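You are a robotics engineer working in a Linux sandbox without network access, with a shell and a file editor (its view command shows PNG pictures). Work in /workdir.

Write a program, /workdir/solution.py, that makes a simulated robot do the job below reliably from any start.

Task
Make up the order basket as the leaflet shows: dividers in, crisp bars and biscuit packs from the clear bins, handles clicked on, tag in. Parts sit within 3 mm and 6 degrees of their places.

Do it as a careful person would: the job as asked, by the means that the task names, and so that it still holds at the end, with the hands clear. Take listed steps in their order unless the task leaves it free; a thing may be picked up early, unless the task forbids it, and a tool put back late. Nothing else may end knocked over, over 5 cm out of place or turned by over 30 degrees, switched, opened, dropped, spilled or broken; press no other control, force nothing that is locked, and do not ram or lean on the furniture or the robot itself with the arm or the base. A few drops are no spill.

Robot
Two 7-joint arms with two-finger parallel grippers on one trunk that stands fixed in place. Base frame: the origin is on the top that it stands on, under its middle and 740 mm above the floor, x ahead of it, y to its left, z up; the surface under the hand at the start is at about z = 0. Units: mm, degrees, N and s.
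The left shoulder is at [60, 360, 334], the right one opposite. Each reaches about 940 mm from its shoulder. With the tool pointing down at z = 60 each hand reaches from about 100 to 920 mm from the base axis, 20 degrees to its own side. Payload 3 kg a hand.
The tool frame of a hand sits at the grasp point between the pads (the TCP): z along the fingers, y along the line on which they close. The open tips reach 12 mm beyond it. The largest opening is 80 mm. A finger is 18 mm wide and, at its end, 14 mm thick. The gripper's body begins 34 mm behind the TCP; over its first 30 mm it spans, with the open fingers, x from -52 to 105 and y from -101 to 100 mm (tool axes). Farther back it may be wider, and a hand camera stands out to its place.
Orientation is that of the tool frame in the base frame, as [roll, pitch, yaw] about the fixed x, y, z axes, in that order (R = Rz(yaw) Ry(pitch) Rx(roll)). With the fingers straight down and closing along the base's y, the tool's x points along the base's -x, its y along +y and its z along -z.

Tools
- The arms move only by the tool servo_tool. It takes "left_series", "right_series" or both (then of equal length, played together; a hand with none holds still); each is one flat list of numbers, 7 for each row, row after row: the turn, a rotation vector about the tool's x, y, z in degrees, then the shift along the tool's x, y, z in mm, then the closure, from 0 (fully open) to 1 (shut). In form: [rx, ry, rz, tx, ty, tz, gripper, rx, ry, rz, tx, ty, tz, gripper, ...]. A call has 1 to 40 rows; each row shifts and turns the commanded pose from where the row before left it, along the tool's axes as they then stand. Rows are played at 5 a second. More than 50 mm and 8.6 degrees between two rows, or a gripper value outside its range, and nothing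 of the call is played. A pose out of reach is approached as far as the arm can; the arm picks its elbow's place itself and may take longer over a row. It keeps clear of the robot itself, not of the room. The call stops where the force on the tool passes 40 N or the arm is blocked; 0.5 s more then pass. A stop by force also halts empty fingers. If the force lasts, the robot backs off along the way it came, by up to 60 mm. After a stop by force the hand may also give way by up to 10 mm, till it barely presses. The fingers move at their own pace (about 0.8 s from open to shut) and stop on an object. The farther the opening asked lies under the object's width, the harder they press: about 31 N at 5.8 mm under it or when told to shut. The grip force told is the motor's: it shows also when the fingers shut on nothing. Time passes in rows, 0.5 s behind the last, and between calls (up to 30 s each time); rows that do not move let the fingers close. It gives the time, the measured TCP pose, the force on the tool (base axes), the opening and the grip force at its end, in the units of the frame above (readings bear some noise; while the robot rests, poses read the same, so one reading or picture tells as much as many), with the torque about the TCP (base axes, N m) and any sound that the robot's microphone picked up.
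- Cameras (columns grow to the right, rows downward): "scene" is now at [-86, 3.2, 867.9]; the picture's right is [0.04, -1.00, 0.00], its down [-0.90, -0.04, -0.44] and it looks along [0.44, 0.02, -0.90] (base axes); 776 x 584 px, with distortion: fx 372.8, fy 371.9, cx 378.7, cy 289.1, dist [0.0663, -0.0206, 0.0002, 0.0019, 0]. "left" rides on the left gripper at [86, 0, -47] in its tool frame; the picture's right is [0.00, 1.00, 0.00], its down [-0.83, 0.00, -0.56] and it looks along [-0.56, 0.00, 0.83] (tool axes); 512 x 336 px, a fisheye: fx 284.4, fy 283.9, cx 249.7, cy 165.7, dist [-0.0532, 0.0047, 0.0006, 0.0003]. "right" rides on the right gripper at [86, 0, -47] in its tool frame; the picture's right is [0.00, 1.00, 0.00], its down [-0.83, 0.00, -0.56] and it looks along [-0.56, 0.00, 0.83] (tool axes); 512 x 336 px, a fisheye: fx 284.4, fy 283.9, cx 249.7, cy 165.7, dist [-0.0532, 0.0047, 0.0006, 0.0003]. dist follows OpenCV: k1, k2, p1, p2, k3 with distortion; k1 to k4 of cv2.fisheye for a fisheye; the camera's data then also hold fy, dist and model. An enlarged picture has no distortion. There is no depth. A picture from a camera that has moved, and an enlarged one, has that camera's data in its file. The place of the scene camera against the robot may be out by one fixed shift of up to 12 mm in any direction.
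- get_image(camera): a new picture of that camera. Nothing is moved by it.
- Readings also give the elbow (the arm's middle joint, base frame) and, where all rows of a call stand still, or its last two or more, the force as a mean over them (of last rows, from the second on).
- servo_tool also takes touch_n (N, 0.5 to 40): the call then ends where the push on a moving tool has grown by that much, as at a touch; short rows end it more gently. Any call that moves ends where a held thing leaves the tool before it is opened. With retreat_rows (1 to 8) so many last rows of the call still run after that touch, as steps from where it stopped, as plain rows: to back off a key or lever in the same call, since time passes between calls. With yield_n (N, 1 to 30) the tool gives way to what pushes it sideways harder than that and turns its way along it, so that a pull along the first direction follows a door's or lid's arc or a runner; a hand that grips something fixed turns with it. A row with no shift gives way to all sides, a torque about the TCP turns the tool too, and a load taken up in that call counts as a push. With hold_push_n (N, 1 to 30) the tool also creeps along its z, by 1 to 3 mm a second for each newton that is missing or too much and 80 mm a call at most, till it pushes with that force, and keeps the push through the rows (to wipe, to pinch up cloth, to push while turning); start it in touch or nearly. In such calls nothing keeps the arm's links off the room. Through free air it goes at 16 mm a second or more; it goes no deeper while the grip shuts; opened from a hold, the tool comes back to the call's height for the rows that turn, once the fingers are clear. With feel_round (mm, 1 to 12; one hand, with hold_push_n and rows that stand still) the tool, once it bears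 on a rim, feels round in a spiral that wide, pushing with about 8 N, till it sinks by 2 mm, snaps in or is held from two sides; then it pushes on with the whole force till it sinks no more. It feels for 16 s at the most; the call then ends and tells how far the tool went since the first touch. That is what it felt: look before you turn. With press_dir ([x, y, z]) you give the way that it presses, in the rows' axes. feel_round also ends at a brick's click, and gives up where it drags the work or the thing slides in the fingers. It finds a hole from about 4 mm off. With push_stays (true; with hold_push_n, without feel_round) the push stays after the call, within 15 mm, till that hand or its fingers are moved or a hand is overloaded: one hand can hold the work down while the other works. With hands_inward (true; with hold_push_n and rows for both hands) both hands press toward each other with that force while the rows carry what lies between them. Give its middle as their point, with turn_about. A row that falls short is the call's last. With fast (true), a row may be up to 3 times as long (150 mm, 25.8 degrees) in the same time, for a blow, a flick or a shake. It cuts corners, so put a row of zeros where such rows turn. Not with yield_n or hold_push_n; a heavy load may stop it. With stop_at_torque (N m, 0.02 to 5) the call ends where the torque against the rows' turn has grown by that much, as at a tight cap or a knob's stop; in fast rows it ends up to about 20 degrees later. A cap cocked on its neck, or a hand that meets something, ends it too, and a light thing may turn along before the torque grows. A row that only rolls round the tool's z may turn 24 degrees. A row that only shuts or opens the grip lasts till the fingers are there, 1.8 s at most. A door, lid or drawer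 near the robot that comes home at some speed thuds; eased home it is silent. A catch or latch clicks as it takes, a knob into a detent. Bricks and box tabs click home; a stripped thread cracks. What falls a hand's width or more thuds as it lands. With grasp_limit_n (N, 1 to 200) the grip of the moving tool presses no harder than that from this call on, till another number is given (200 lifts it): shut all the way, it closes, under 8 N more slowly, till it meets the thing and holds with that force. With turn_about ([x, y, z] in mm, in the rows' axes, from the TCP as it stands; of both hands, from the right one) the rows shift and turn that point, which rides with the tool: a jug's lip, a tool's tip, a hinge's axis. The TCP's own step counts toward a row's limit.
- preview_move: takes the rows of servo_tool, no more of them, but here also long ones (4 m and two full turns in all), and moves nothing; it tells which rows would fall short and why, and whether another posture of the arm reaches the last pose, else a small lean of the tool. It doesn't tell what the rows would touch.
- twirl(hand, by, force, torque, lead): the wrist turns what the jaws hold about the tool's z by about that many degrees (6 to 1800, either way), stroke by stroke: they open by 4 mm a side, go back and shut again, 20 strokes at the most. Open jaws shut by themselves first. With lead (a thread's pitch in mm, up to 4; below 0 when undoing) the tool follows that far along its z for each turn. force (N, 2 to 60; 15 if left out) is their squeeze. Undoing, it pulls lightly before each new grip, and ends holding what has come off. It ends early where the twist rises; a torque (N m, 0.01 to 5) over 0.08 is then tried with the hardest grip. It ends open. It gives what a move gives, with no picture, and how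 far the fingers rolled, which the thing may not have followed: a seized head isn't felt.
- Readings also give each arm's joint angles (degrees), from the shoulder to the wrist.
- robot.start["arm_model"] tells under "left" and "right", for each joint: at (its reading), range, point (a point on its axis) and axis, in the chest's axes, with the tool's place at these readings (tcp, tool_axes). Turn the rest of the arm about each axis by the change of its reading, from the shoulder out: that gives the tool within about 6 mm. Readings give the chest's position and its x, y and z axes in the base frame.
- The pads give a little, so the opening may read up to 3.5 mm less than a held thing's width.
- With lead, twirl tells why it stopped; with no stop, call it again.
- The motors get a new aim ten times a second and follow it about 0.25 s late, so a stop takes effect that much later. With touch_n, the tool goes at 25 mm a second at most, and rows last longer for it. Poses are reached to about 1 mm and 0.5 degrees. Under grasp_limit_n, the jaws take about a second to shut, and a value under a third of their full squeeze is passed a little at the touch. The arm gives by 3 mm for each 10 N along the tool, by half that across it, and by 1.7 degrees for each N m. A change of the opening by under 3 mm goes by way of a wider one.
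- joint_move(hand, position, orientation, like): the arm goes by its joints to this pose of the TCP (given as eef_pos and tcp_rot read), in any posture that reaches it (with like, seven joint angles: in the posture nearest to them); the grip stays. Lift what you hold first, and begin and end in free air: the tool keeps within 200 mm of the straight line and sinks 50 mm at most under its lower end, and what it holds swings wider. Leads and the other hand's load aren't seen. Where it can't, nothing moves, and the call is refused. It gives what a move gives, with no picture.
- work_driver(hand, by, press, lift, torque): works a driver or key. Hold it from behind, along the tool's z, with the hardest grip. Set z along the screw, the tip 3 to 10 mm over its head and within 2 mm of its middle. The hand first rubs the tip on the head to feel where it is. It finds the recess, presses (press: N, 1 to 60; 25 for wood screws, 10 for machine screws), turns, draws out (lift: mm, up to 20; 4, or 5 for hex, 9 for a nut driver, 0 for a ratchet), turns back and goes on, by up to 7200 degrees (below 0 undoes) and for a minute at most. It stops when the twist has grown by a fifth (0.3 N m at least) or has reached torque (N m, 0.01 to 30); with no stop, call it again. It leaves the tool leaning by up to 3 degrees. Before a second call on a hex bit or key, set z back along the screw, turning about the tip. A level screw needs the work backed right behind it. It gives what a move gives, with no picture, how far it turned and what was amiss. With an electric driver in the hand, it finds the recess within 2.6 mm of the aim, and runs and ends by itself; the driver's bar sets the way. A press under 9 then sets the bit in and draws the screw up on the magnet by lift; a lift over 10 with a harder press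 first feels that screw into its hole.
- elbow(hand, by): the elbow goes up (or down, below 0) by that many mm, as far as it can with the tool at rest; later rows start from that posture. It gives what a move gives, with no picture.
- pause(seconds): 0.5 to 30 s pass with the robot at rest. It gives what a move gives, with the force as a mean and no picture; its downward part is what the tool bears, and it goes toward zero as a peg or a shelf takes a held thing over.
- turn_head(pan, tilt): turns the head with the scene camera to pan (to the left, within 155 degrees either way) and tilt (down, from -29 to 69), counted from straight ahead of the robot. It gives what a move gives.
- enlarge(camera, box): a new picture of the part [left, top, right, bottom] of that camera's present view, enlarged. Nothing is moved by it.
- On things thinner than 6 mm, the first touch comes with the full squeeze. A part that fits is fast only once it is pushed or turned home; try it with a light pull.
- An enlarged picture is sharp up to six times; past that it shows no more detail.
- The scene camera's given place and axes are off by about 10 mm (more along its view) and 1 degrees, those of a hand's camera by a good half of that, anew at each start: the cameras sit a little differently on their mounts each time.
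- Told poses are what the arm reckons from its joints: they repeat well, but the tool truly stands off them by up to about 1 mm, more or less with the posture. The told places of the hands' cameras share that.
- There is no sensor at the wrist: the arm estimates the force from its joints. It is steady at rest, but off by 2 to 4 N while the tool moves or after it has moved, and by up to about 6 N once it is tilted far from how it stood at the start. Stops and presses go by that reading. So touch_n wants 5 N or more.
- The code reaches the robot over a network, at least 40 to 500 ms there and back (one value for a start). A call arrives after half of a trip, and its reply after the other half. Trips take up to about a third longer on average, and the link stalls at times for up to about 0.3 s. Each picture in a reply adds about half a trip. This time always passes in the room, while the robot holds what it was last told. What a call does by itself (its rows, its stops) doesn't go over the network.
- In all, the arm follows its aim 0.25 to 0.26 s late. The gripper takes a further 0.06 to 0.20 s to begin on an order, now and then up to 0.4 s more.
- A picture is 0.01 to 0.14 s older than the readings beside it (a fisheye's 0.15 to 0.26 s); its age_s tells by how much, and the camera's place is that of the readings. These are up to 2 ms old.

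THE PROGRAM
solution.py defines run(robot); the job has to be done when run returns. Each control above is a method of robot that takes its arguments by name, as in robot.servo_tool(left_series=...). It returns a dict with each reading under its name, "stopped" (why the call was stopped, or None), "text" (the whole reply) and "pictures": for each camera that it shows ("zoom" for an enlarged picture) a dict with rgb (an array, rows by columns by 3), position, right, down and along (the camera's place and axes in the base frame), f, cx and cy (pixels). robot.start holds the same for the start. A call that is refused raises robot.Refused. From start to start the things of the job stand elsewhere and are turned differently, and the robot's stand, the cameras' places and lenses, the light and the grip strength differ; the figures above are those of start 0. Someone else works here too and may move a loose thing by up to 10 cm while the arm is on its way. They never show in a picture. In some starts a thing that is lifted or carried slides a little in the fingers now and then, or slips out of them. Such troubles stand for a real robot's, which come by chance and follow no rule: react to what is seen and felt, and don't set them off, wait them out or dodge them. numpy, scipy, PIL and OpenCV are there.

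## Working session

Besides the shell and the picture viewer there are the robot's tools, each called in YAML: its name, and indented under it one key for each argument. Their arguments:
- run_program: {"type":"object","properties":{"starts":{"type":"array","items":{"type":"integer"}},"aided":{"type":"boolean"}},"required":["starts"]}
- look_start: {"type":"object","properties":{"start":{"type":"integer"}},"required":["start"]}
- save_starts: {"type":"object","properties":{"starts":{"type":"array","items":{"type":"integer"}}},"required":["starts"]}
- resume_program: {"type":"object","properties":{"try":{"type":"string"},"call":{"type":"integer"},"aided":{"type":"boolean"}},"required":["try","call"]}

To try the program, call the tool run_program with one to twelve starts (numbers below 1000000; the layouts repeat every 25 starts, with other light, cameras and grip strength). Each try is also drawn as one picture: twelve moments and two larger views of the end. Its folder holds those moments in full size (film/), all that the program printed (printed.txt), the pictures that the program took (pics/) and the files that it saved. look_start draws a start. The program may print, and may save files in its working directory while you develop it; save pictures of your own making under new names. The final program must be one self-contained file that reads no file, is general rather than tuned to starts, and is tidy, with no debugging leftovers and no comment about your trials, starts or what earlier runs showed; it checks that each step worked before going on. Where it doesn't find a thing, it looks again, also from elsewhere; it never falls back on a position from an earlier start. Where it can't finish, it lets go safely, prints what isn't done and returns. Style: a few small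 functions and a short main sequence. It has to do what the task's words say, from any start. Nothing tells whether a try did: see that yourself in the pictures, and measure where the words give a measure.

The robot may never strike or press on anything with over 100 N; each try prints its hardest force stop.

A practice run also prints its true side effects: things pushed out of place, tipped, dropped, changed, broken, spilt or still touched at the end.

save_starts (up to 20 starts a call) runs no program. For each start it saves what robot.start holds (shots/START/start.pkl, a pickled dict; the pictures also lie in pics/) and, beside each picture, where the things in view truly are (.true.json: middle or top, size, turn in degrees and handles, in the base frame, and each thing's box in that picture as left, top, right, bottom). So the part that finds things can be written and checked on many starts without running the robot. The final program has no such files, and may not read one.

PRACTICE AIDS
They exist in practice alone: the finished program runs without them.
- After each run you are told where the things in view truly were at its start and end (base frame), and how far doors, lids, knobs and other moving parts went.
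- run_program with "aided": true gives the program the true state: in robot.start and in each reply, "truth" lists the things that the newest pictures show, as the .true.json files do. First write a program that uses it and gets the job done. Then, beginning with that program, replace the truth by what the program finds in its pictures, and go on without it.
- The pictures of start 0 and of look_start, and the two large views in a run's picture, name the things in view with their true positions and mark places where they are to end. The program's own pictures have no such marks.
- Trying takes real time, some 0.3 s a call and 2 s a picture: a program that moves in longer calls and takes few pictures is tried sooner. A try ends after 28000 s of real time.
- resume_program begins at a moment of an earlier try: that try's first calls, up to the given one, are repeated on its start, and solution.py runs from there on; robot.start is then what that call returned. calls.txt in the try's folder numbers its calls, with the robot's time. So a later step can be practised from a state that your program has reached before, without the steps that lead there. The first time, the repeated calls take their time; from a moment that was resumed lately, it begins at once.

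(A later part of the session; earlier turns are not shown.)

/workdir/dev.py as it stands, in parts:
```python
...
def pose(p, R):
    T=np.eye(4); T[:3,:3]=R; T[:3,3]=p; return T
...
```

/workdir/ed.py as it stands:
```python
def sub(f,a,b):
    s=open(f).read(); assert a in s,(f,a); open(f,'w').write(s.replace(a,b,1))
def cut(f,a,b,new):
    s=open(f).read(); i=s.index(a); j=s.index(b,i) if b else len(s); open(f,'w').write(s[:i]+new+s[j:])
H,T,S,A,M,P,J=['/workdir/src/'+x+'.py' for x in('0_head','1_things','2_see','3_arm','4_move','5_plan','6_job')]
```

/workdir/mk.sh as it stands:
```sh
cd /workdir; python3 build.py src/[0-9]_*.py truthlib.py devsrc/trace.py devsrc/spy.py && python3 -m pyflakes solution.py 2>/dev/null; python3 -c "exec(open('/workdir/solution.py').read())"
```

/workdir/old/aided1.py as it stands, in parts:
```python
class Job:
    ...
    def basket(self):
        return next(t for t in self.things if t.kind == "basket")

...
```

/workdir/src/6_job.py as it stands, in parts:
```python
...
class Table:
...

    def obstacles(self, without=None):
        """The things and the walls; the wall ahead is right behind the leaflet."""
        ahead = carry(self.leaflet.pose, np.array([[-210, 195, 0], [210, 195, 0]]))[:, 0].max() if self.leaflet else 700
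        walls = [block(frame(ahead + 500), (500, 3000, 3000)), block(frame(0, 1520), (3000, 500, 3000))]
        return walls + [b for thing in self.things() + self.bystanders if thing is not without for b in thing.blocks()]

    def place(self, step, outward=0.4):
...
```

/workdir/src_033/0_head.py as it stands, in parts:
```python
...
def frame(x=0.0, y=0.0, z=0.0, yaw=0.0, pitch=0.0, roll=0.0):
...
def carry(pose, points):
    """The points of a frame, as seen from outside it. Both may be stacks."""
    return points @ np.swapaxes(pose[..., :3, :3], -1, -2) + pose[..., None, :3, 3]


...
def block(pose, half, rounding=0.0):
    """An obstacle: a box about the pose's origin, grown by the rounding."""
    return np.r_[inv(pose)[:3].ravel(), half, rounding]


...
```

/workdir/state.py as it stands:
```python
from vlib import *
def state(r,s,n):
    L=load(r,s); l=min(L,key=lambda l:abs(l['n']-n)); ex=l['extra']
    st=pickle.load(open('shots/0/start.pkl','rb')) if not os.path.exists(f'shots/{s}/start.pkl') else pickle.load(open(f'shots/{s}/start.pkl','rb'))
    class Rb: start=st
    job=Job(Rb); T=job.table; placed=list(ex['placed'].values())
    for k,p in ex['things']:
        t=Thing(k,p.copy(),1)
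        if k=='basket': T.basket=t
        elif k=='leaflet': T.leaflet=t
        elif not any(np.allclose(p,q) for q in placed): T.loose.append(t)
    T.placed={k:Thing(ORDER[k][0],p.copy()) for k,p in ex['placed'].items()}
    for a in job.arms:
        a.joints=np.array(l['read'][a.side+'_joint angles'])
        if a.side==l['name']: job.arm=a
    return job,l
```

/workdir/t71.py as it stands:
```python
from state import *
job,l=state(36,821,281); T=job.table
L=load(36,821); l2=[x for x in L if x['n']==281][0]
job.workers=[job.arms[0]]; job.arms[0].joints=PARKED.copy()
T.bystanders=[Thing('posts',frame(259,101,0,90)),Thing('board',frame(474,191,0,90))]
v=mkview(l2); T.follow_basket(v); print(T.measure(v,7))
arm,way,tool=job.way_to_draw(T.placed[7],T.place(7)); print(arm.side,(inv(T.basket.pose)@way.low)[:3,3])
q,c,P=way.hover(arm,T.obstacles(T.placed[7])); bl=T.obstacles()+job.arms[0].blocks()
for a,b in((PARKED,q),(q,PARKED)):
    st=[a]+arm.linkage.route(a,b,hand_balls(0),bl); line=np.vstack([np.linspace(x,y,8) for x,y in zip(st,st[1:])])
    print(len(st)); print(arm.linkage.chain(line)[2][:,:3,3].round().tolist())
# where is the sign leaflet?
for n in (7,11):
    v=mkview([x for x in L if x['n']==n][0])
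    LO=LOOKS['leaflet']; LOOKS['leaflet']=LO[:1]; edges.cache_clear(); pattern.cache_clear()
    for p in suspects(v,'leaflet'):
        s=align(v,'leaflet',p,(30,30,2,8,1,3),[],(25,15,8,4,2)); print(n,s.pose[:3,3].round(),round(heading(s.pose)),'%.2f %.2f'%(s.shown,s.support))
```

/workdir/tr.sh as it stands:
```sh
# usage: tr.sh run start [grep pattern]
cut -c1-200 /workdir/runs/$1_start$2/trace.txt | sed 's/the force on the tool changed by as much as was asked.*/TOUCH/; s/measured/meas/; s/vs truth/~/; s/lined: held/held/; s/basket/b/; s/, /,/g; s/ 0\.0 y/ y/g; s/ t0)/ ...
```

```bash
cd /workdir && sh tr.sh 036 823 '.' | cut -c1-190 | awk '/PICK bar/{n++} n>=4' | head -40; sh tr.sh 036 820 '.' | cut -c1-190 | awk '/PICK milk/{n++} n>=1' | head -22
```

```text
[191 t=448] PICK bar [115.6,-135.5] right cost 8.6 [45.0,27.0] 15 30 (180,0,0)
[195 t=484]   low hover 172.7 slant 27.6 [14.0,-12.0,45.0,156.0,-138.0,-26.0,-72.0]
[196 t=484]   seen (0.2 0.3 2.0 y0.1)
   [197 servo_tool t=486] {'right hand out of reach,approached as far as the arm can': "row 4 (row 4: the arm can't take that pose from this posture; short by 22.0 mm and 0.0 degrees)"}
Step 6: the arm was stopped: out of reach
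[209 t=546]   drawn l [-160.0,-209.0] yaw 4 lean 0 dz -2.0
[209 t=546] ROOM bar [114.3,-135.2] cost 11.1 to [113.0,-117.2]
[209 t=546] PICK bar [113.0,-117.2] right cost 9.7 [45.0,27.0] 15 30 (180,0,0)
[215 t=588]   low hover 172.7 slant 29.1 [29.0,-18.0,30.0,163.0,-136.0,-26.0,-73.0]
[216 t=588]   seen (1.2 1.4 2.0 y0.2)
   [217 servo_tool t=589] {'right hand out of reach,approached as far as the arm can': "row 4 (row 4: the arm can't take that pose from this posture; short by 22.0 mm and 0.0 degrees)"}
Step 6: the arm was stopped: out of reach
[229 t=647]   drawn l [-179.0,-209.0] yaw 4 lean 0 dz -2.1
[229 t=647] ROOM bar [114.5,-117.1] cost 12.5 to [100.5,-118.1]
[229 t=647] PICK bar [100.5,-118.1] right cost 11.2 [20.0,28.0] 0 30 (180,0,10)
[235 t=690]   low hover 198.0 slant 28.7 [68.0,-20.0,-9.0,162.0,-154.0,-21.0,-61.0]
[236 t=690]   seen (0.0 -0.1 2.0 y0.2)
[242 t=700]   picked 30.9 30.9
[246 t=708]   held 0.94/0.89/0.76 (-0.2 -2.1 0.2 y2.6 t31) slid [-2.1,-1.8,-1.6] pitch -0.8 b 0.81/0.86/0.76 (0.9 -0.1 y0.4) fall 6 tilt 30 cam 0/-1
[252 t=719]   meas bar True 1.00/0.79/0.73 [-1.2,0.9,-0.1] yaw 0.1 ~ (0.2 -1.9 -0.1 y1.5) b 1.00/0.85/0.78 (1.0 0.3 y0.3)
[255 t=724]   meas bar True 0.93/0.69/0.60 [0.4,0.7,-0.2] yaw -0.6 ~ (0.4 0.6 -0.2 y-0.2) b 0.71/0.97/0.95 (-0.2 0.4 y0.4)
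[255 t=724]   meas bar True 1.00/0.73/0.72 [0.2,0.2,0.1] yaw 1.0 ~ (-0.1 -0.2 0.1 y1.4) b 0.71/0.97/0.95 (-0.2 0.4 y0.4)
[255 t=724]   meas bar True 1.00/0.70/0.68 [0.7,1.6,-0.1] yaw -0.1 ~ (1.0 0.5 -0.1 y0.3) b 0.71/0.97/0.95 (-0.2 0.4 y0.4)
[255 t=724]   meas bar True 1.00/0.81/0.76 [-1.2,1.8,-0.1] yaw -2.2 ~ (0.3 0.3 -0.1 y-0.8) b 0.71/0.97/0.95 (-0.2 0.4 y0.4)
[258 t=730]   meas bar True 1.00/0.73/0.67 [0.1,0.6,-0.3] yaw 0.8 ~ (0.1 -0.6 -0.3 y1.2) b 0.70/0.85/0.74 (0.9 0.3 y0.3)
[258 t=730]   meas bar True 1.00/0.53/0.46 [0.5,0.2,0.0] yaw 0.2 ~ (0.1 -1.3 y0.5) b 0.70/0.85/0.74 (0.9 0.3 y0.3)
[258 t=730]   meas bar True 1.00/0.72/0.68 [0.3,0.3,-0.2] yaw -0.4 ~ (0.5 -1.8 -0.2 y-0.1) b 0.70/0.85/0.74 (0.9 0.3 y0.3)
[258 t=730]   meas bar True 1.00/0.62/0.56 [-1.4,0.2,-0.3] yaw -0.1 ~ (0.0 -2.4 -0.3 y1.3) b 0.70/0.85/0.74 (0.9 0.3 y0.3)
[258 t=730]   inspected 2 [[0.4,0.7,-0.6],[0.1,0.6,0.8]] true(0.0 0.8 y0)
[258 t=730]   inspected 3 [[0.2,0.2,1.0],[0.5,0.2,0.2]] true(1.0 0.2 y0)
[258 t=730]   inspected 4 [[0.7,1.6,-0.1],[0.3,0.3,-0.4]] true(0.0 1.2 y0)
[258 t=730]   inspected 5 [[-1.2,1.8,-2.2],[-1.4,0.2,-0.1]] true(-1.0 1.8 y-1)
[270 t=759]   drawn l [22.0,-1.0] yaw 49 lean 0 dz -0.3
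[278 t=777]   meas bar True 0.92/0.68/0.60 [0.2,0.6,-0.2] yaw -0.6 ~ (0.2 0.7 -0.2 y-0.3) b 0.71/0.94/0.91 (-0.4 0.2 y0.2)
[278 t=777]   meas bar True 1.00/0.80/0.79 [0.4,0.2,0.1] yaw 0.8 ~ (-0.1 0.0 0.1 y1.1) b 0.71/0.94/0.91 (-0.4 0.2 y0.2)
[278 t=777]   meas bar True 1.00/0.68/0.63 [0.7,1.7,-0.1] yaw 0.1 ~ (0.8 0.9 -0.1 y0.4) b 0.71/0.94/0.91 (-0.4 0.2 y0.2)
[278 t=777]   meas bar True 1.00/0.89/0.86 [0.9,0.4,-0.1] yaw 0.0 ~ (0.2 1.1 -0.1 y0.3) b 0.71/0.94/0.91 (-0.4 0.2 y0.2)
[281 t=783]   meas bar True 1.00/0.77/0.71 [0.2,0.4,-0.2] yaw 0.4 ~ (1.0 -0.9 -0.2 y0.7) b 0.70/0.87/0.81 (0.9 1.1 y0.3)
[281 t=783]   meas bar True 1.00/0.53/0.47 [0.7,0.2,-0.0] yaw 0.4 ~ (1.1 -1.4 -0.0 y0.7) b 0.70/0.87/0.81 (0.9 1.1 y0.3)
[281 t=783]   meas bar True 1.00/0.76/0.75 [0.3,0.2,-0.2] yaw -0.3 ~ (1.3 -1.9 -0.2 y-0.0) b 0.70/0.87/0.81 (0.9 1.1 y0.3)
[265 t=713] PICK milk [123.2,-167.2] left cost 6.9 [0.0,30.0] 0 47 (0,15,0)
[272 t=734]   seen (2.7 -0.2 2.0 y-0.3)
Step 7: the fingers missed the milk
[281 t=768]   low hover 230.0 slant 61.1 [-18.0,22.0,100.0,138.0,-30.0,49.0,-43.0]
[282 t=768]   seen (-0.6 -3.0 2.0 y1.4)
[287 t=784]   drawn l [80.0,-202.0] yaw 124 lean 0 dz -1.5
[287 t=784] ROOM milk [115.3,-168.9] cost 8.9 to [121.6,-137.9]
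[287 t=784] PICK milk [121.6,-137.9] left cost 6.8 [0.0,30.0] 0 47 (180,0,0)
[291 t=793]   seen (-3.4 0.6 2.0 y-0.3)
[297 t=805]   picked 47.0 47.0
[301 t=812]   held 1.00/0.73/0.68 (-1.1 -0.8 0.5 y0.3) slid [-3.1,0.0,-1.4] pitch -1.0 b 0.45/0.90/0.82 (0.6 0.9 y-0.5) fall 46 tilt 0 cam 0/0
[307 t=822]   meas milk True 0.90/0.67/0.61 [0.2,1.2,0.2] yaw -0.3 ~ (-0.9 0.0 0.2 y-1.0) b 0.91/0.82/0.81 (0.5 0.4 y-0.7)
[356 t=911] stock ['right','left'] pos(260,502)0.31 boa(476,585)0.45 bas(316,-91)0.00 lea(577,-96)0.30 han(456,238)4.47 han(441,-469)3.03 pea(529,-293)3.13 pea(552,-410)2.47 tag(456,-86)2.41
Step 8: no milk was found within reach
[363 t=986]   low hover 157.1 slant 38.5 [-29.0,-10.0,-10.0,164.0,-158.0,-28.0,-168.0]
[364 t=986]   seen (-0.0 -0.6 -2.0 y0.1)
[369 t=1000]   drawn r [296.0,-76.0] yaw -162 lean 20 dz 2.0
[369 t=1000] ROOM milk [240.1,-390.5] cost 11.1 to [279.2,-411.5]
[369 t=1000] PICK milk [279.2,-411.5] right cost 7.2 [0.0,30.0] 30 47 (180,0,0)
[374 t=1013]   seen (-0.4 -0.1 -2.0 y1.3)
[380 t=1025]   picked 47.2 47.2
[383 t=1031]   held 1.00/0.90/0.82 (0.1 0.4 -0.3 y0.2) slid [0.3,0.1,2.0] pitch -0.6 b 0.42/0.82/0.62 (0.9 1.3 y-0.4) fall 50 tilt 0 cam 180/0
```

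```bash
cd /workdir && sh tr.sh 036 811 'errors|score' | cut -c150-900; sh tr.sh 036 811 '.' | cut -c1-200 | tail -12; sh tr.sh 036 801 '.' | cut -c1-200 | head -14; cat tr.sh
```

```text
ilk': [[-0.3,-0.6,0.0,0.
[470 t=1156]   meas handle True 0.93/0.95/0.87 [0.0,-0.0,0.0] yaw 0.0 ~ (-0.9 -1.8 y0.6) b 0.85/0.66/0.58 (2.0 -1.6 y0.6)
[470 t=1156] PICK tag [491.4,-287.7] right cost 1.1 [6.0,47.0] 0 4 (0,0,0)
[474 t=1164]   seen (-0.2 -1.1 y0.9)
[480 t=1176]   picked 3.5 3.5
[482 t=1179]   held 0.57/0.96/0.92 (0.8 -0.8 y0.6) slid [0.0,-0.0,0.2] pitch -0.0 b 0.55/0.79/0.58 (0.6 -0.4 y0.5) fall 0 tilt 0 cam 0/-1
[484 t=1182]   held 0.57/0.27/0.22 (-0.5 -0.6 4.0 y0.5 t2) slid [0.0,-0.0,0.2] pitch -0.0 b 0.13/0.94/0.67 (0.6 -0.4 y0.5) fall 0 tilt 0 cam 0/-1
[487 t=1189]   lowered True (0,0) [0.6,-0.2,3.0] [-0.2,-0.6,1.9]
[492 t=1195]   meas tag True 0.55/0.94/0.88 [0.0,0.0,0.0] yaw -0.0 ~ (-1.8 -0.4 y0.5 t5) b 0.70/0.59/0.50 (-2.7 -2.3 y0.5)
The b is made up.
Step score OK 2.3 mm 5 deg | d:0.3/1.4 b:1.3/1.6/1.2/2.3 m:0.7/1.3 p:0.8/1.8 h:0.3/0.3 t:1.9
errors {'divider': [[0.3,0.1,0.0,-0.4],[1.2,0.8,0.0,0.6]],'bar': [[-1.3,-0.3,0.0,-0.4],[-1.3,1.0,0.0,1.6],[-0.9,-0.9,0.0,0.6],[-1.7,1.5,0.0,-1.4]],'milk': [[-0.3,-0.6,0.0,0.
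[495 t=1204] end; cpu 288.6
[45 t=84] camera right 4 [-0.8,-3.6,-5.6]
[60 t=114] camera left 4 [-3.0,-2.5,7.9]
[60 t=114] stock ['right','left'] pos(262,702)0.36 boa(477,786)0.34 bas(279,114)0.00 lea(564,44)0.24 han(478,460)1.36 han(457,-255)1.31 bar(298,402)1.96 bar(285,500)1.25 bar(587,355)1.09 bar(397,625)
[60 t=114] PICK divider [479.1,250.0] right cost 1.0 [0.0,62.0] 0 4 (0,0,0)
[70 t=165]   seen (-0.6 -0.4 y-0.2)
   [76 servo_tool t=176] {'stopped': 'stopped in row 6 (right hand): the held thing left the tool','heard': 'thud'}
Step 1: the arm was stopped: stopped in row 6 (right hand): the held thing left the tool; the commanded pose is now the meas one
[77 t=177] PICK divider [496.0,-19.0] right cost 1.3 [0.0,62.0] 0 4 (0,0,0)
[81 t=183]   seen (-0.2 -0.3 y-0.3)
[87 t=194]   picked 3.3 3.3
[89 t=199]   held 0.65/0.92/0.91 (-0.2 0.4 y-0.3) slid [0.0,0.0,0.0] pitch -0.0 b 0.99/0.77/0.67 (-0.6 0.7 y-0.0) fall 0 tilt 0 cam 180/0
[91 t=201]   held 0.64/0.95/0.93 (-0.8 0.4 y-0.0) slid [0.0,0.0,0.0] pitch -0.0 b 0.73/0.69/0.58 (0.4 0.3 y-0.1) fall 0 tilt 0 cam 180/0
[94 t=212]   lowered True (0,0) [-2.4,0.3,0.3] [-0.5,-1.1,1.8]
[99 t=219]   meas divider True 0.94/0.88/0.68 [0.0,0.0,0.0] yaw -0.0 ~ (0.7 0.0 y0.4) b 1.00/0.77/0.67 (-0.0 0.3 y0.4)
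# usage: tr.sh run start [grep pattern]
cut -c1-200 /workdir/runs/$1_start$2/trace.txt | sed 's/the force on the tool changed by as much as was asked.*/TOUCH/; s/measured/meas/; s/vs truth/~/; s/lined: held/held/; s/basket/b/; s/, /,/g; s/ 0\.0 y/ y/g; s/ t0)/)/g' | grep -v "TOUCH'}$" | grep -E "${3:-.}"
```

```bash
cd /workdir && cp -r src src_036 && python3 - <<'E'
from ed import *
cut(J,'''    def obstacles(self, without=None):''','''        return walls +''','''    def obstacles(self, without=None):
        """The things and the walls. The wall ahead is right behind the leaflet; farther left, signs lean on it."""
        ahead = carry(self.leaflet.pose, np.array([[-210, 195, 0], [210, 195, 0]]))[:, 0].max() if self.leaflet else 700
        walls = [block(frame(ahead + 500), (500, 3000, 3000)), block(frame(0, 1520), (3000, 500, 3000))]
        walls += [block(frame(ahead, self.basket.pose[1, 3] + 1190), (250, 500, 280))] if self.basket else []
''')
E
sh mk.sh; OMP_NUM_THREADS=1 python3 t71.py 2>&1 | cut -c1-420
```

```text
True
left [-120.15  -32.89   48.51]
4
[[60.0, 800.0, 442.0], [112.0, 802.0, 449.0], [165.0, 799.0, 456.0], [218.0, 789.0, 464.0], [271.0, 773.0, 473.0], [323.0, 750.0, 482.0], [373.0, 719.0, 492.0], [420.0, 682.0, 503.0], [420.0, 682.0, 503.0], [515.0, 609.0, 472.0], [593.0, 506.0, 441.0], [643.0, 377.0, 413.0], [658.0, 232.0, 389.0], [633.0, 80.0, 372.0], [567.0, -65.0, 363.0], [463.0, -191.0, 365.0], [463.0, -191.0, 365.0], [447.0, -210.0, 342.0], [429
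4
[[314.0, -303.0, 230.0], [340.0, -290.0, 245.0], [364.0, -276.0, 262.0], [387.0, -261.0, 280.0], [409.0, -245.0, 300.0], [429.0, -228.0, 320.0], [447.0, -210.0, 342.0], [463.0, -191.0, 365.0], [463.0, -191.0, 365.0], [567.0, -65.0, 363.0], [633.0, 80.0, 372.0], [658.0, 232.0, 389.0], [643.0, 377.0, 413.0], [593.0, 506.0, 441.0], [515.0, 609.0, 472.0], [420.0, 682.0, 503.0], [420.0, 682.0, 503.0], [373.0, 719.0, 492.0
7 [572. 488.   6.] -90 0.70 0.95
7 [574. 487.  -2.] -90 0.71 0.88
7 [281. 129.   1.] -101 0.96 0.37
7 [283. 119.   2.] -97 0.99 0.28
11 [571. 484.   2.] -90 0.62 0.97
11 [249. 434.   1.] -91 1.00 0.25
11 [253. 461.   3.] -87 1.00 0.29
11 [350. 477.   0.] -90 1.00 0.18
```

run_program:
  starts: [902,904,905,906,907,908,910,912,915,917,921,922]
  aided: true

```text
start 902: the program ran to its end; ended at 1214 s after 528 calls; force stops 0; side effects: none; picture: runs/037_start902/film.png
truly, at the start (base frame, mm): small order basket middle [320.0, -208.0, 39.0], turned -86.0 degrees; basket divider middle [483.0, -58.0, 46.0], turned -82.0 degrees; basket divider middle [523.0, -325.0, 46.0], turned -82.0 degrees; pick-up tag middle [503.0, -192.0, 34.0], turned -82.0 degrees; crisp bar middle [618.0, 131.0, 14.0], turned -7.0 degrees; crisp bar middle [269.0, 167.0, 18.0], turned -8.0 degrees; crisp bar middle [113.0, 66.0, 14.0], turned -143.0 degrees; crisp bar middle [317.0, 72.0, 18.0], turned -92.0 degrees; milk biscuit pack middle [303.0, -560.0, 19.0], turned -104.0 degrees; milk biscuit pack middle [355.0, -468.0, 19.0], turned -92.0 degrees; peach biscuit pack middle [376.0, -660.0, 15.0], turned 70.0 degrees; clip-on handle middle [451.0, 143.0, 53.0], turned -4.0 degrees; clip-on handle middle [500.0, -559.0, 53.0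], turned -19.0 degrees; left handle holder middle [451.0, 143.0, 10.0], turned -94.0 degrees; leaflet middle [674.0, -195.0, 133.0], turned -90.0 degrees; right handle holder middle [500.0, -559.0, 10.0], turned -109.0 degrees
truly, at the end (base frame, mm): small order basket middle [317.0, -211.0, 39.0], turned -85.0 degrees; basket divider middle [311.0, -133.0, 42.0], turned 5.0 degrees; basket divider middle [324.0, -289.0, 42.0], turned -175.0 degrees; pick-up tag middle [397.0, -205.0, 92.0], turned -85.0 degrees; crisp bar middle [312.0, -155.0, 18.0], turned 94.0 degrees; crisp bar middle [319.0, -229.0, 18.0], turned 95.0 degrees; crisp bar middle [322.0, -266.0, 18.0], turned -86.0 degrees; crisp bar middle [317.0, -194.0, 18.0], turned -86.0 degrees; milk biscuit pack middle [274.0, -88.0, 19.0], turned 5.0 degrees; milk biscuit pack middle [340.0, -82.0, 19.0], turned 3.0 degrees; peach biscuit pack middle [292.0, -339.0, 19.0], turned -176.0 degrees; peach biscuit pack middle [360.0, -334.0, 19.0], turned -176.0 degrees; clip-on handle middle [313.0, -155.0, 111.0], turned -86.0 degrees; clip-on handle middle [321.0, -267.0, 111.0], turned 94.0 degrees
Step 11: the handle does not go in
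The basket is made up.
Step score OK 2.2 mm 2 deg | d:0.8/1.0 b:0.5/1.2/2.2/0.9 m:1.0/1.1 p:1.0/1.3 h:0.6/0.5 t:0.9

start 904: the program ran to its end; ended at 1182 s after 511 calls; force stops 0; side effects: none; picture: runs/037_start904/film.png
truly, at the start (base frame, mm): small order basket middle [332.0, -6.0, 39.0], turned -90.0 degrees; basket divider middle [470.0, 155.0, 46.0], turned -90.0 degrees; basket divider middle [468.0, -115.0, 46.0], turned -90.0 degrees; pick-up tag middle [469.0, 20.0, 34.0], turned -90.0 degrees; crisp bar middle [331.0, 425.0, 18.0], turned -94.0 degrees; crisp bar middle [90.0, 122.0, 14.0], turned 139.0 degrees; crisp bar middle [318.0, 311.0, 18.0], turned -95.0 degrees; crisp bar middle [143.0, -19.0, 14.0], turned -19.0 degrees; milk biscuit pack middle [276.0, -305.0, 19.0], turned 110.0 degrees; milk biscuit pack middle [134.0, -147.0, 15.0], turned -28.0 degrees; peach biscuit pack middle [612.0, -330.0, 15.0], turned -21.0 degrees; peach biscuit pack middle [227.0, -469.0, 15.0], turned 67.0 degrees; clip-on handle middle [498.0, 366.0, 53.0], turned -10.0 degrees; clip-on handle middle [453.0, -344.0, 53.0], turned 5.0 degrees; leaflet middle [648.0, -43.0, 133.0], turned -94.0 degrees; left handle holder middle [498.0, 366.0, 10.0], turned -100.0 degrees
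truly, at the end (base frame, mm): small order basket middle [327.0, -5.0, 39.0], turned -90.0 degrees; basket divider middle [327.0, -84.0, 42.0], turned 0.0 degrees; basket divider middle [328.0, 73.0, 42.0], turned 0.0 degrees; pick-up tag middle [409.0, -6.0, 92.0], turned -90.0 degrees; crisp bar middle [328.0, 13.0, 18.0], turned 90.0 degrees; crisp bar middle [326.0, -60.0, 18.0], turned -91.0 degrees; crisp bar middle [326.0, 52.0, 18.0], turned 89.0 degrees; crisp bar middle [326.0, -23.0, 18.0], turned 89.0 degrees; milk biscuit pack middle [292.0, 122.0, 19.0], turned -1.0 degrees; milk biscuit pack middle [359.0, 121.0, 19.0], turned 0.0 degrees; peach biscuit pack middle [361.0, -132.0, 19.0], turned 1.0 degrees; peach biscuit pack middle [294.0, -130.0, 19.0], turned -180.0 degrees; clip-on handle middle [327.0, -61.0, 111.0], turned 90.0 degrees; clip-on handle middle [327.0, 51.0, 111.0], turned -90.0 degrees
The basket is made up.
Step score OK 2.5 mm 1 deg | d:1.1/0.1 b:1.5/1.6/1.1/1.4 m:2.5/1.8 p:0.9/1.6 h:0.3/0.1 t:1.1

start 905: the program ran to its end; ended at 1122 s after 478 calls; force stops 0; side effects: none; picture: runs/037_start905/film.png
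truly, at the start (base frame, mm): small order basket middle [322.0, -109.0, 39.0], turned -91.0 degrees; basket divider middle [473.0, 49.0, 46.0], turned -90.0 degrees; basket divider middle [471.0, -221.0, 46.0], turned -90.0 degrees; pick-up tag middle [472.0, -86.0, 34.0], turned -90.0 degrees; crisp bar middle [313.0, 339.0, 18.0], turned -90.0 degrees; crisp bar middle [125.0, 124.0, 14.0], turned -6.0 degrees; crisp bar middle [310.0, 225.0, 18.0], turned -90.0 degrees; crisp bar middle [308.0, 168.0, 18.0], turned -94.0 degrees; milk biscuit pack middle [255.0, -385.0, 19.0], turned -172.0 degrees; milk biscuit pack middle [346.0, -388.0, 19.0], turned -1.0 degrees; peach biscuit pack middle [173.0, -144.0, 15.0], turned -164.0 degrees; peach biscuit pack middle [285.0, -563.0, 15.0], turned 5.0 degrees; clip-on handle middle [489.0, 268.0, 53.0], turned 29.0 degrees; clip-on handle middle [487.0, -446.0, 53.0], turned -30.0 degrees; leaflet middle [626.0, -96.0, 133.0], turned -95.0 degrees; divider holder middle [472.0, -86.0, 10.0], turned -90.0 degrees
truly, at the end (base frame, mm): small order basket middle [316.0, -110.0, 39.0], turned -90.0 degrees; basket divider middle [317.0, -32.0, 42.0], turned 0.0 degrees; basket divider middle [316.0, -189.0, 42.0], turned 0.0 degrees; pick-up tag middle [397.0, -111.0, 92.0], turned -90.0 degrees; crisp bar middle [316.0, -92.0, 18.0], turned 90.0 degrees; crisp bar middle [315.0, -165.0, 18.0], turned -90.0 degrees; crisp bar middle [316.0, -53.0, 18.0], turned 89.0 degrees; crisp bar middle [315.0, -128.0, 18.0], turned 90.0 degrees; milk biscuit pack middle [283.0, 16.0, 19.0], turned -180.0 degrees; milk biscuit pack middle [352.0, 16.0, 19.0], turned 179.0 degrees; peach biscuit pack middle [280.0, -235.0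, 19.0], turned 180.0 degrees; peach biscuit pack middle [350.0, -236.0, 19.0], turned 180.0 degrees; clip-on handle middle [316.0, -54.0, 111.0], turned 90.0 degrees; clip-on handle middle [316.0, -166.0, 111.0], turned 90.0 degrees
Step 8: the move was refused: it found no way there; nothing moved
The basket is made up.
Step score OK 2.0 mm 1 deg | d:1.2/0.2 b:0.9/1.6/0.7/1.3 m:1.6/0.6 p:0.3/2.0 h:0.2/0.1 t:0.7

start 906: the program ran to its end; ended at 1214 s after 546 calls; force stops 0; side effects: none; picture: runs/037_start906/film.png
truly, at the start (base frame, mm): small order basket middle [172.0, 61.0, 39.0], turned -93.0 degrees; basket divider middle [430.0, 231.0, 46.0], turned -91.0 degrees; basket divider middle [424.0, -39.0, 46.0], turned -91.0 degrees; pick-up tag middle [427.0, 96.0, 34.0], turned -91.0 degrees; crisp bar middle [241.0, 532.0, 18.0], turned -88.0 degrees; crisp bar middle [289.0, 385.0, 18.0], turned 176.0 degrees; crisp bar middle [324.0, 624.0, 14.0], turned 54.0 degrees; crisp bar middle [528.0, 416.0, 14.0], turned -135.0 degrees; milk biscuit pack middle [333.0, 44.0, 15.0], turned 175.0 degrees; milk biscuit pack middle [319.0, -179.0, 19.0], turned -4.0 degrees; peach biscuit pack middle [114.0, -207.0, 15.0], turned 118.0 degrees; peach biscuit pack middle [246.0, -356.0, 15.0], turned 66.0 degrees; clip-on handle middle [412.0, 440.0, 53.0], turned -13.0 degrees; clip-on handle middle [437.0, -245.0, 53.0], turned 15.0 degrees; left handle holder middle [412.0, 440.0, 10.0], turned -103.0 degrees; grooved post middle [210.0, 665.0, 100.0], turned 90.0 degrees
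truly, at the end (base frame, mm): small order basket middle [176.0, 63.0, 39.0], turned -93.0 degrees; basket divider middle [173.0, -16.0, 42.0], turned -3.0 degrees; basket divider middle [181.0, 141.0, 42.0], turned -3.0 degrees; pick-up tag middle [257.0, 58.0, 92.0], turned -93.0 degrees; crisp bar middle [177.0, 81.0, 18.0], turned -95.0 degrees; crisp bar middle [176.0, 44.0, 18.0], turned 87.0 degrees; crisp bar middle [174.0, 6.0, 18.0], turned -95.0 degrees; crisp bar middle [179.0, 117.0, 18.0], turned -92.0 degrees; milk biscuit pack middle [218.0, 187.0, 19.0], turned -2.0 degrees; milk biscuit pack middle [148.0, 191.0, 19.0], turned 176.0 degrees; peach biscuit pack middle [136.0, -62.0, 19.0], turned -4.0 degrees; peach biscuit pack middle [204.0, -63.0, 19.0], turned 178.0 degrees; clip-on handle middle [173.0, 7.0, 111.0], turned -93.0 degrees; clip-on handle middle [179.0, 119.0, 111.0], turned 87.0 degrees
The basket is made up.
Step score OK 2.1 mm 2 deg | d:1.0/1.1 b:2.1/1.2/0.7/0.9 m:1.2/1.0 p:1.8/1.1 h:0.2/0.1 t:0.6

start 907: the program ran to its end; ended at 1133 s after 514 calls; force stops 0; side effects: none; picture: runs/037_start907/film.png
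truly, at the start (base frame, mm): small order basket middle [322.0, -36.0, 39.0], turned -89.0 degrees; basket divider middle [502.0, 75.0, 46.0], turned -97.0 degrees; basket divider middle [468.0, -193.0, 46.0], turned -97.0 degrees; pick-up tag middle [485.0, -59.0, 34.0], turned -97.0 degrees; crisp bar middle [345.0, 406.0, 18.0], turned -90.0 degrees; crisp bar middle [342.0, 350.0, 18.0], turned -93.0 degrees; crisp bar middle [340.0, 293.0, 18.0], turned -91.0 degrees; crisp bar middle [338.0, 236.0, 18.0], turned -94.0 degrees; milk biscuit pack middle [139.0, -190.0, 15.0], turned 178.0 degrees; milk biscuit pack middle [302.0, -378.0, 19.0], turned 45.0 degrees; peach biscuit pack middle [324.0, -527.0, 15.0], turned -106.0 degrees; peach biscuit pack middle [604.0, -394.0, 15.0], turned 23.0 degrees; clip-on handle middle [529.0, 316.0, 53.0], turned 2.0 degrees; clip-on handle middle [446.0, -389.0, 53.0], turned 0.0 degrees; left handle holder middle [529.0, 316.0, 10.0], turned -88.0 degrees; leaflet middle [661.0, -55.0, 133.0], turned -92.0 degrees
truly, at the end (base frame, mm): small order basket middle [319.0, -36.0, 39.0], turned -89.0 degrees; basket divider middle [319.0, 43.0, 42.0], turned 1.0 degrees; basket divider middle [321.0, -115.0, 42.0], turned 1.0 degrees; pick-up tag middle [400.0, -35.0, 92.0], turned -89.0 degrees; crisp bar middle [318.0, -18.0, 18.0], turned 91.0 degrees; crisp bar middle [317.0, 21.0, 18.0], turned -91.0 degrees; crisp bar middle [320.0, -92.0, 18.0], turned 90.0 degrees; crisp bar middle [320.0, -54.0, 18.0], turned -89.0 degrees; milk biscuit pack middle [351.0, 90.0, 19.0], turned 180.0 degrees; milk biscuit pack middle [283.0, 88.0, 19.0], turned 178.0 degrees; peach biscuit pack middle [286.0, -163.0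, 19.0], turned 1.0 degrees; peach biscuit pack middle [354.0, -162.0, 19.0], turned 1.0 degrees; clip-on handle middle [318.0, 20.0, 111.0], turned -89.0 degrees; clip-on handle middle [320.0, -92.0, 111.0], turned 91.0 degrees
The basket is made up.
Step score OK 1.5 mm 3 deg | d:1.1/0.6 b:1.5/0.3/1.1/1.0 m:0.5/1.4 p:1.2/1.2 h:0.2/0.0 t:0.3

start 908: the program ran to its end; ended at 1044 s after 412 calls; force stops 0; side effects: none; picture: runs/037_start908/film.png
truly, at the start (base frame, mm): small order basket middle [330.0, -193.0, 39.0], turned -88.0 degrees; basket divider middle [479.0, -57.0, 46.0], turned -81.0 degrees; basket divider middle [519.0, -324.0, 46.0], turned -81.0 degrees; pick-up tag middle [499.0, -190.0, 34.0], turned -81.0 degrees; crisp bar middle [386.0, 308.0, 14.0], turned 100.0 degrees; crisp bar middle [315.0, 179.0, 18.0], turned -91.0 degrees; crisp bar middle [130.0, -83.0, 14.0], turned 24.0 degrees; crisp bar middle [315.0, 65.0, 18.0], turned -92.0 degrees; milk biscuit pack middle [263.0, -478.0, 19.0], turned -100.0 degrees; milk biscuit pack middle [84.0, -201.0, 15.0], turned 109.0 degrees; peach biscuit pack middle [245.0, -560.0, 19.0], turned -104.0 degrees; peach biscuit pack middle [352.0, -533.0, 19.0], turned -17.0 degrees; clip-on handle middle [538.0, 155.0, 53.0], turned -5.0 degrees; clip-on handle middle [505.0, -532.0, 53.0], turned -1.0 degrees; left handle holder middle [538.0, 155.0, 10.0], turned -95.0 degrees; leaflet middle [674.0, -195.0, 133.0], turned -90.0 degrees
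truly, at the end (base frame, mm): small order basket middle [327.0, -195.0, 39.0], turned -88.0 degrees; basket divider middle [324.0, -115.0, 42.0], turned 2.0 degrees; basket divider middle [331.0, -274.0, 42.0], turned -178.0 degrees; pick-up tag middle [407.0, -192.0, 92.0], turned -87.0 degrees; crisp bar middle [326.0, -138.0, 18.0], turned -88.0 degrees; crisp bar middle [330.0, -250.0, 18.0], turned 92.0 degrees; crisp bar middle [325.0, -176.0, 18.0], turned 93.0 degrees; crisp bar middle [327.0, -213.0, 18.0], turned -86.0 degrees; milk biscuit pack middle [355.0, -68.0, 19.0], turned 3.0 degrees; milk biscuit pack middle [288.0, -70.0, 19.0], turned 2.0 degrees; peach biscuit pack middle [367.0, -317.0, 19.0], turned 3.0 degrees; peach biscuit pack middle [298.0, -322.0, 19.0], turned -1.0 degrees; clip-on handle middle [325.0, -139.0, 111.0], turned 92.0 degrees; clip-on handle middle [330.0, -251.0, 111.0], turned 92.0 degrees
The basket is made up.
Step score OK 2.7 mm 4 deg | d:1.1/0.7 b:1.4/1.4/1.4/1.2 m:1.2/0.5 p:2.7/0.3 h:0.1/0.6 t:1.1

start 910: the program ran to its end; ended at 1229 s after 516 calls; force stops 0; side effects: none; picture: runs/037_start910/film.png
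truly, at the start (base frame, mm): small order basket middle [310.0, 112.0, 39.0], turned -85.0 degrees; basket divider middle [516.0, 249.0, 46.0], turned -93.0 degrees; basket divider middle [501.0, -20.0, 46.0], turned -93.0 degrees; pick-up tag middle [509.0, 115.0, 34.0], turned -93.0 degrees; crisp bar middle [376.0, 620.0, 14.0], turned -102.0 degrees; crisp bar middle [331.0, 500.0, 18.0], turned -95.0 degrees; crisp bar middle [330.0, 384.0, 18.0], turned 107.0 degrees; crisp bar middle [601.0, 459.0, 14.0], turned 30.0 degrees; milk biscuit pack middle [326.0, -239.0, 19.0], turned -77.0 degrees; milk biscuit pack middle [574.0, -187.0, 15.0], turned -158.0 degrees; peach biscuit pack middle [221.0, -331.0, 15.0], turned -96.0 degrees; peach biscuit pack middle [104.0, -176.0, 15.0], turned -19.0 degrees; clip-on handle middle [461.0, 459.0, 53.0], turned 0.0 degrees; clip-on handle middle [456.0, -256.0, 53.0], turned 1.0 degrees; leaflet middle [659.0, 101.0, 133.0], turned -90.0 degrees; divider holder middle [509.0, 115.0, 10.0], turned -93.0 degrees
truly, at the end (base frame, mm): small order basket middle [306.0, 112.0, 39.0], turned -85.0 degrees; basket divider middle [300.0, 190.0, 42.0], turned -175.0 degrees; basket divider middle [313.0, 33.0, 42.0], turned -175.0 degrees; pick-up tag middle [386.0, 118.0, 92.0], turned -85.0 degrees; crisp bar middle [309.0, 94.0, 18.0], turned -86.0 degrees; crisp bar middle [311.0, 55.0, 18.0], turned -84.0 degrees; crisp bar middle [306.0, 130.0, 18.0], turned 95.0 degrees; crisp bar middle [300.0, 167.0, 18.0], turned 95.0 degrees; milk biscuit pack middle [261.0, 235.0, 19.0], turned -174.0 degrees; milk biscuit pack middle [329.0, 241.0, 19.0], turned -175.0 degrees; peach biscuit pack middle [283.0, -16.0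, 19.0], turned 4.0 degrees; peach biscuit pack middle [351.0, -10.0, 19.0], turned 5.0 degrees; clip-on handle middle [311.0, 56.0, 111.0], turned -85.0 degrees; clip-on handle middle [301.0, 167.0, 111.0], turned 95.0 degrees
Step 11: the arm was stopped: stopped in row 1 (right hand): the held thing left the tool; the commanded pose is now the measured one
The basket is made up.
Step score OK 1.7 mm 4 deg | d:0.9/0.2 b:1.4/0.7/1.7/1.7 m:0.8/0.7 p:0.9/0.7 h:0.6/0.2 t:1.0

start 912: the program ran to its end; ended at 1084 s after 482 calls; force stops 0; side effects: none; picture: runs/037_start912/film.png
truly, at the start (base frame, mm): small order basket middle [330.0, -87.0, 39.0], turned -87.0 degrees; basket divider middle [479.0, 53.0, 46.0], turned -89.0 degrees; basket divider middle [484.0, -217.0, 46.0], turned -89.0 degrees; pick-up tag middle [482.0, -82.0, 34.0], turned -89.0 degrees; crisp bar middle [325.0, 352.0, 18.0], turned -86.0 degrees; crisp bar middle [327.0, 295.0, 18.0], turned -89.0 degrees; crisp bar middle [120.0, 127.0, 14.0], turned -22.0 degrees; crisp bar middle [322.0, 164.0, 18.0], turned 96.0 degrees; milk biscuit pack middle [364.0, -592.0, 15.0], turned -128.0 degrees; milk biscuit pack middle [109.0, -125.0, 15.0], turned 23.0 degrees; peach biscuit pack middle [361.0, -435.0, 19.0], turned -88.0 degrees; clip-on handle middle [486.0, 260.0, 53.0], turned 18.0 degrees; clip-on handle middle [484.0, -475.0, 53.0], turned -15.0 degrees; leaflet middle [640.0, -110.0, 133.0], turned -96.0 degrees; left handle holder middle [486.0, 260.0, 10.0], turned -72.0 degrees; divider holder middle [482.0, -82.0, 10.0], turned -89.0 degrees
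truly, at the end (base frame, mm): small order basket middle [325.0, -92.0, 39.0], turned -87.0 degrees; basket divider middle [321.0, -13.0, 42.0], turned 3.0 degrees; basket divider middle [330.0, -170.0, 42.0], turned 3.0 degrees; pick-up tag middle [406.0, -88.0, 92.0], turned -87.0 degrees; crisp bar middle [325.0, -73.0, 18.0], turned -86.0 degrees; crisp bar middle [321.0, -36.0, 18.0], turned 93.0 degrees; crisp bar middle [328.0, -148.0, 18.0], turned 93.0 degrees; crisp bar middle [326.0, -111.0, 18.0], turned -87.0 degrees; milk biscuit pack middle [351.0, 35.0, 19.0], turned -177.0 degrees; milk biscuit pack middle [285.0, 33.0, 19.0], turned 2.0 degrees; peach biscuit pack middle [296.0, -219.0, 19.0], turned -179.0 degrees; peach biscuit pack middle [366.0, -215.0, 19.0], turned 2.0 degrees; clip-on handle middle [322.0, -36.0, 111.0], turned 93.0 degrees; clip-on handle middle [328.0, -147.0, 111.0], turned 93.0 degrees
The basket is made up.
Step score OK 1.9 mm 2 deg | d:0.1/1.0 b:1.1/0.1/0.9/0.4 m:1.6/1.0 p:0.9/1.9 h:0.1/0.8 t:0.5

start 915: the program ran to its end; ended at 1279 s after 552 calls; force stops 0; side effects: none; picture: runs/037_start915/film.png
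truly, at the start (base frame, mm): small order basket middle [270.0, -545.0, 39.0], turned -90.0 degrees; basket divider middle [420.0, -418.0, 46.0], turned -82.0 degrees; basket divider middle [457.0, -686.0, 46.0], turned -82.0 degrees; pick-up tag middle [438.0, -552.0, 34.0], turned -82.0 degrees; crisp bar middle [292.0, -92.0, 18.0], turned -94.0 degrees; crisp bar middle [286.0, -149.0, 18.0], turned -97.0 degrees; crisp bar middle [372.0, -39.0, 14.0], turned -94.0 degrees; crisp bar middle [274.0, -262.0, 18.0], turned -98.0 degrees; milk biscuit pack middle [292.0, -807.0, 19.0], turned 87.0 degrees; milk biscuit pack middle [-2.0, -626.0, 15.0], turned -85.0 degrees; peach biscuit pack middle [309.0, -1010.0, 15.0], turned 59.0 degrees; peach biscuit pack middle [305.0, -902.0, 19.0], turned -88.0 degrees; clip-on handle middle [454.0, -186.0, 53.0], turned -10.0 degrees; clip-on handle middle [504.0, -889.0, 53.0], turned 29.0 degrees; low biscuit pack bin middle [260.0, -860.0, 18.0], turned -90.0 degrees; left handle holder middle [454.0, -186.0, 10.0], turned -100.0 degrees
truly, at the end (base frame, mm): small order basket middle [270.0, -544.0, 39.0], turned -90.0 degrees; basket divider middle [270.0, -465.0, 42.0], turned 0.0 degrees; basket divider middle [271.0, -623.0, 42.0], turned 0.0 degrees; pick-up tag middle [351.0, -543.0, 92.0], turned -89.0 degrees; crisp bar middle [271.0, -600.0, 18.0], turned 90.0 degrees; crisp bar middle [270.0, -487.0, 18.0], turned 90.0 degrees; crisp bar middle [270.0, -525.0, 18.0], turned 89.0 degrees; crisp bar middle [269.0, -562.0, 18.0], turned -89.0 degrees; milk biscuit pack middle [236.0, -419.0, 19.0], turned 180.0 degrees; milk biscuit pack middle [304.0, -417.0, 19.0], turned 1.0 degrees; peach biscuit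 pack middle [304.0, -669.0, 19.0], turned 0.0 degrees; peach biscuit pack middle [237.0, -670.0, 19.0], turned 179.0 degrees; clip-on handle middle [270.0, -488.0, 111.0], turned -90.0 degrees; clip-on handle middle [270.0, -600.0, 111.0], turned 90.0 degrees; number one tile middle [199.0, 727.0, 43.0], turned -90.0 degrees; decimal point tile middle [199.0, 661.0, 43.0], turned -90.0 degrees
Step 1: the divider is not in its place
Step 1: the divider is not in its place
Step 1: the divider is not in its place
Step 7: the milk is not where it was
Step 8: the arm was stopped: out of reach
Step 8: the arm was stopped: out of reach
Step 8: the arm was stopped: out of reach
Not done: divider
Step score OK 1.3 mm 1 deg | d:0.2/0.7 b:0.7/0.8/0.2/1.3 m:0.9/1.0 p:0.9/0.6 h:0.1/0.2 t:0.7

start 917: the program ran to its end; ended at 1190 s after 526 calls; force stops 0; side effects: none; picture: runs/037_start917/film.png
truly, at the start (base frame, mm): small order basket middle [325.0, -373.0, 39.0], turned -91.0 degrees; basket divider middle [499.0, -277.0, 46.0], turned -94.0 degrees; basket divider middle [478.0, -547.0, 46.0], turned -94.0 degrees; pick-up tag middle [488.0, -412.0, 34.0], turned -94.0 degrees; crisp bar middle [305.0, 76.0, 18.0], turned -93.0 degrees; crisp bar middle [300.0, 19.0, 18.0], turned -96.0 degrees; crisp bar middle [294.0, -38.0, 18.0], turned -94.0 degrees; crisp bar middle [289.0, -94.0, 18.0], turned -97.0 degrees; milk biscuit pack middle [348.0, -732.0, 19.0], turned -28.0 degrees; peach biscuit pack middle [301.0, -887.0, 15.0], turned 8.0 degrees; peach biscuit pack middle [133.0, -515.0, 15.0], turned -158.0 degrees; clip-on handle middle [490.0, -63.0, 53.0], turned -5.0 degrees; clip-on handle middle [513.0, -767.0, 53.0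], turned 13.0 degrees; left handle holder middle [490.0, -63.0, 10.0], turned -95.0 degrees; divider holder middle [488.0, -412.0, 10.0], turned -94.0 degrees; leaflet middle [670.0, -390.0, 133.0], turned -91.0 degrees
truly, at the end (base frame, mm): small order basket middle [324.0, -371.0, 39.0], turned -91.0 degrees; basket divider middle [326.0, -292.0, 42.0], turned 179.0 degrees; basket divider middle [323.0, -450.0, 42.0], turned 179.0 degrees; pick-up tag middle [405.0, -372.0, 92.0], turned -91.0 degrees; crisp bar middle [325.0, -353.0, 18.0], turned 88.0 degrees; crisp bar middle [322.0, -426.0, 18.0], turned 90.0 degrees; crisp bar middle [325.0, -317.0, 18.0], turned -91.0 degrees; crisp bar middle [323.0, -389.0, 18.0], turned 87.0 degrees; milk biscuit pack middle [360.0, -244.0, 19.0], turned -2.0 degrees; milk biscuit pack middle [293.0, -244.0, 19.0], turned 178.0 degrees; peach biscuit pack middle [356.0, -497.0, 19.0], turned 0.0 degrees; peach biscuit pack middle [287.0, -496.0, 19.0], turned 178.0 degrees; clip-on handle middle [325.0, -315.0, 111.0], turned -91.0 degrees; clip-on handle middle [323.0, -427.0, 111.0], turned -91.0 degrees; decimal point tile middle [249.0, 811.0, 43.0], turned -90.0 degrees; number one tile middle [249.0, 877.0, 43.0], turned -90.0 degrees
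The basket is made up.
Step score OK 2.3 mm 2 deg | d:0.6/0.3 b:2.3/1.6/1.0/1.0 m:1.6/0.9 p:0.5/1.0 h:0.0/0.1 t:0.4

start 921: the program ran to its end; ended at 1046 s after 505 calls; force stops 0; side effects: none; picture: runs/037_start921/film.png
truly, at the start (base frame, mm): small order basket middle [326.0, -478.0, 39.0], turned -93.0 degrees; basket divider middle [492.0, -354.0, 46.0], turned -85.0 degrees; basket divider middle [514.0, -623.0, 46.0], turned -85.0 degrees; pick-up tag middle [503.0, -489.0, 34.0], turned -85.0 degrees; crisp bar middle [167.0, -40.0, 18.0], turned -74.0 degrees; crisp bar middle [181.0, -96.0, 18.0], turned -77.0 degrees; crisp bar middle [195.0, -151.0, 18.0], turned -75.0 degrees; crisp bar middle [208.0, -206.0, 18.0], turned -78.0 degrees; milk biscuit pack middle [185.0, -899.0, 15.0], turned -39.0 degrees; milk biscuit pack middle [167.0, -670.0, 15.0], turned -154.0 degrees; peach biscuit pack middle [349.0, -990.0, 15.0], turned -125.0 degrees; peach biscuit pack middle [370.0, -891.0, 19.0], turned -82.0 degrees; clip-on handle middle [422.0, -104.0, 53.0], turned 8.0 degrees; clip-on handle middle [505.0, -876.0, 53.0], turned 14.0 degrees; left handle holder middle [422.0, -104.0, 10.0], turned -82.0 degrees; name board middle [475.0, 185.0, 44.0], turned -90.0 degrees
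truly, at the end (base frame, mm): small order basket middle [326.0, -477.0, 39.0], turned -93.0 degrees; basket divider middle [330.0, -399.0, 42.0], turned 177.0 degrees; basket divider middle [322.0, -556.0, 42.0], turned 177.0 degrees; pick-up tag middle [407.0, -482.0, 92.0], turned -93.0 degrees; crisp bar middle [329.0, -421.0, 18.0], turned 86.0 degrees; crisp bar middle [323.0, -533.0, 18.0], turned 88.0 degrees; crisp bar middle [327.0, -459.0, 18.0], turned -91.0 degrees; crisp bar middle [325.0, -496.0, 18.0], turned -93.0 degrees; milk biscuit pack middle [365.0, -352.0, 19.0], turned 174.0 degrees; milk biscuit pack middle [298.0, -349.0, 19.0], turned -3.0 degrees; peach biscuit pack middle [287.0, -601.0, 19.0], turned 177.0 degrees; peach biscuit pack middle [354.0, -604.0, 19.0], turned -2.0 degrees; clip-on handle middle [328.0, -421.0, 111.0], turned -92.0 degrees; clip-on handle middle [323.0, -533.0, 111.0], turned -93.0 degrees; number one tile middle [249.0, 777.0, 43.0], turned -90.0 degrees
Step 10: no peach was found within reach
The basket is made up.
Step score OK 1.6 mm 3 deg | d:0.8/0.2 b:0.3/0.3/0.7/0.2 m:1.6/0.6 p:0.9/1.6 h:0.7/0.0 t:0.8

start 922: the program ran to its end; ended at 1047 s after 445 calls; force stops 0; side effects: none; picture: runs/037_start922/film.png
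truly, at the start (base frame, mm): small order basket middle [321.0, 101.0, 39.0], turned -91.0 degrees; basket divider middle [454.0, 259.0, 46.0], turned -89.0 degrees; basket divider middle [458.0, -11.0, 46.0], turned -89.0 degrees; pick-up tag middle [456.0, 124.0, 34.0], turned -89.0 degrees; crisp bar middle [372.0, 643.0, 14.0], turned -105.0 degrees; crisp bar middle [288.0, 466.0, 18.0], turned -94.0 degrees; crisp bar middle [285.0, 409.0, 18.0], turned -91.0 degrees; crisp bar middle [441.0, 417.0, 14.0], turned -24.0 degrees; milk biscuit pack middle [111.0, -103.0, 15.0], turned 12.0 degrees; milk biscuit pack middle [304.0, -219.0, 19.0], turned -93.0 degrees; peach biscuit pack middle [155.0, -224.0, 15.0], turned 4.0 degrees; peach biscuit pack middle [310.0, -335.0, 15.0], turned -82.0 degrees; clip-on handle middle [520.0, 348.0, 53.0], turned 0.0 degrees; clip-on handle middle [478.0, -227.0, 53.0], turned -19.0 degrees; leaflet middle [674.0, 105.0, 133.0], turned -90.0 degrees; divider holder middle [456.0, 124.0, 10.0], turned -89.0 degrees
truly, at the end (base frame, mm): small order basket middle [317.0, 102.0, 39.0], turned -91.0 degrees; basket divider middle [315.0, 24.0, 42.0], turned 179.0 degrees; basket divider middle [318.0, 181.0, 42.0], turned 179.0 degrees; pick-up tag middle [398.0, 101.0, 92.0], turned -91.0 degrees; crisp bar middle [314.0, 45.0, 18.0], turned 89.0 degrees; crisp bar middle [317.0, 121.0, 18.0], turned -91.0 degrees; crisp bar middle [316.0, 84.0, 18.0], turned -92.0 degrees; crisp bar middle [318.0, 158.0, 18.0], turned 89.0 degrees; milk biscuit pack middle [284.0, 229.0, 19.0], turned 178.0 degrees; milk biscuit pack middle [353.0, 227.0, 19.0], turned -1.0 degrees; peach biscuit pack middle [348.0, -25.0,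 19.0], turned -3.0 degrees; peach biscuit pack middle [280.0, -21.0, 19.0], turned -1.0 degrees; clip-on handle middle [316.0, 46.0, 111.0], turned 89.0 degrees; clip-on handle middle [318.0, 158.0, 111.0], turned -91.0 degrees
The basket is made up.
Step score OK 2.5 mm 2 deg | d:0.3/1.1 b:0.3/2.1/0.3/0.9 m:0.4/1.2 p:0.9/2.5 h:0.1/0.1 t:0.4
```

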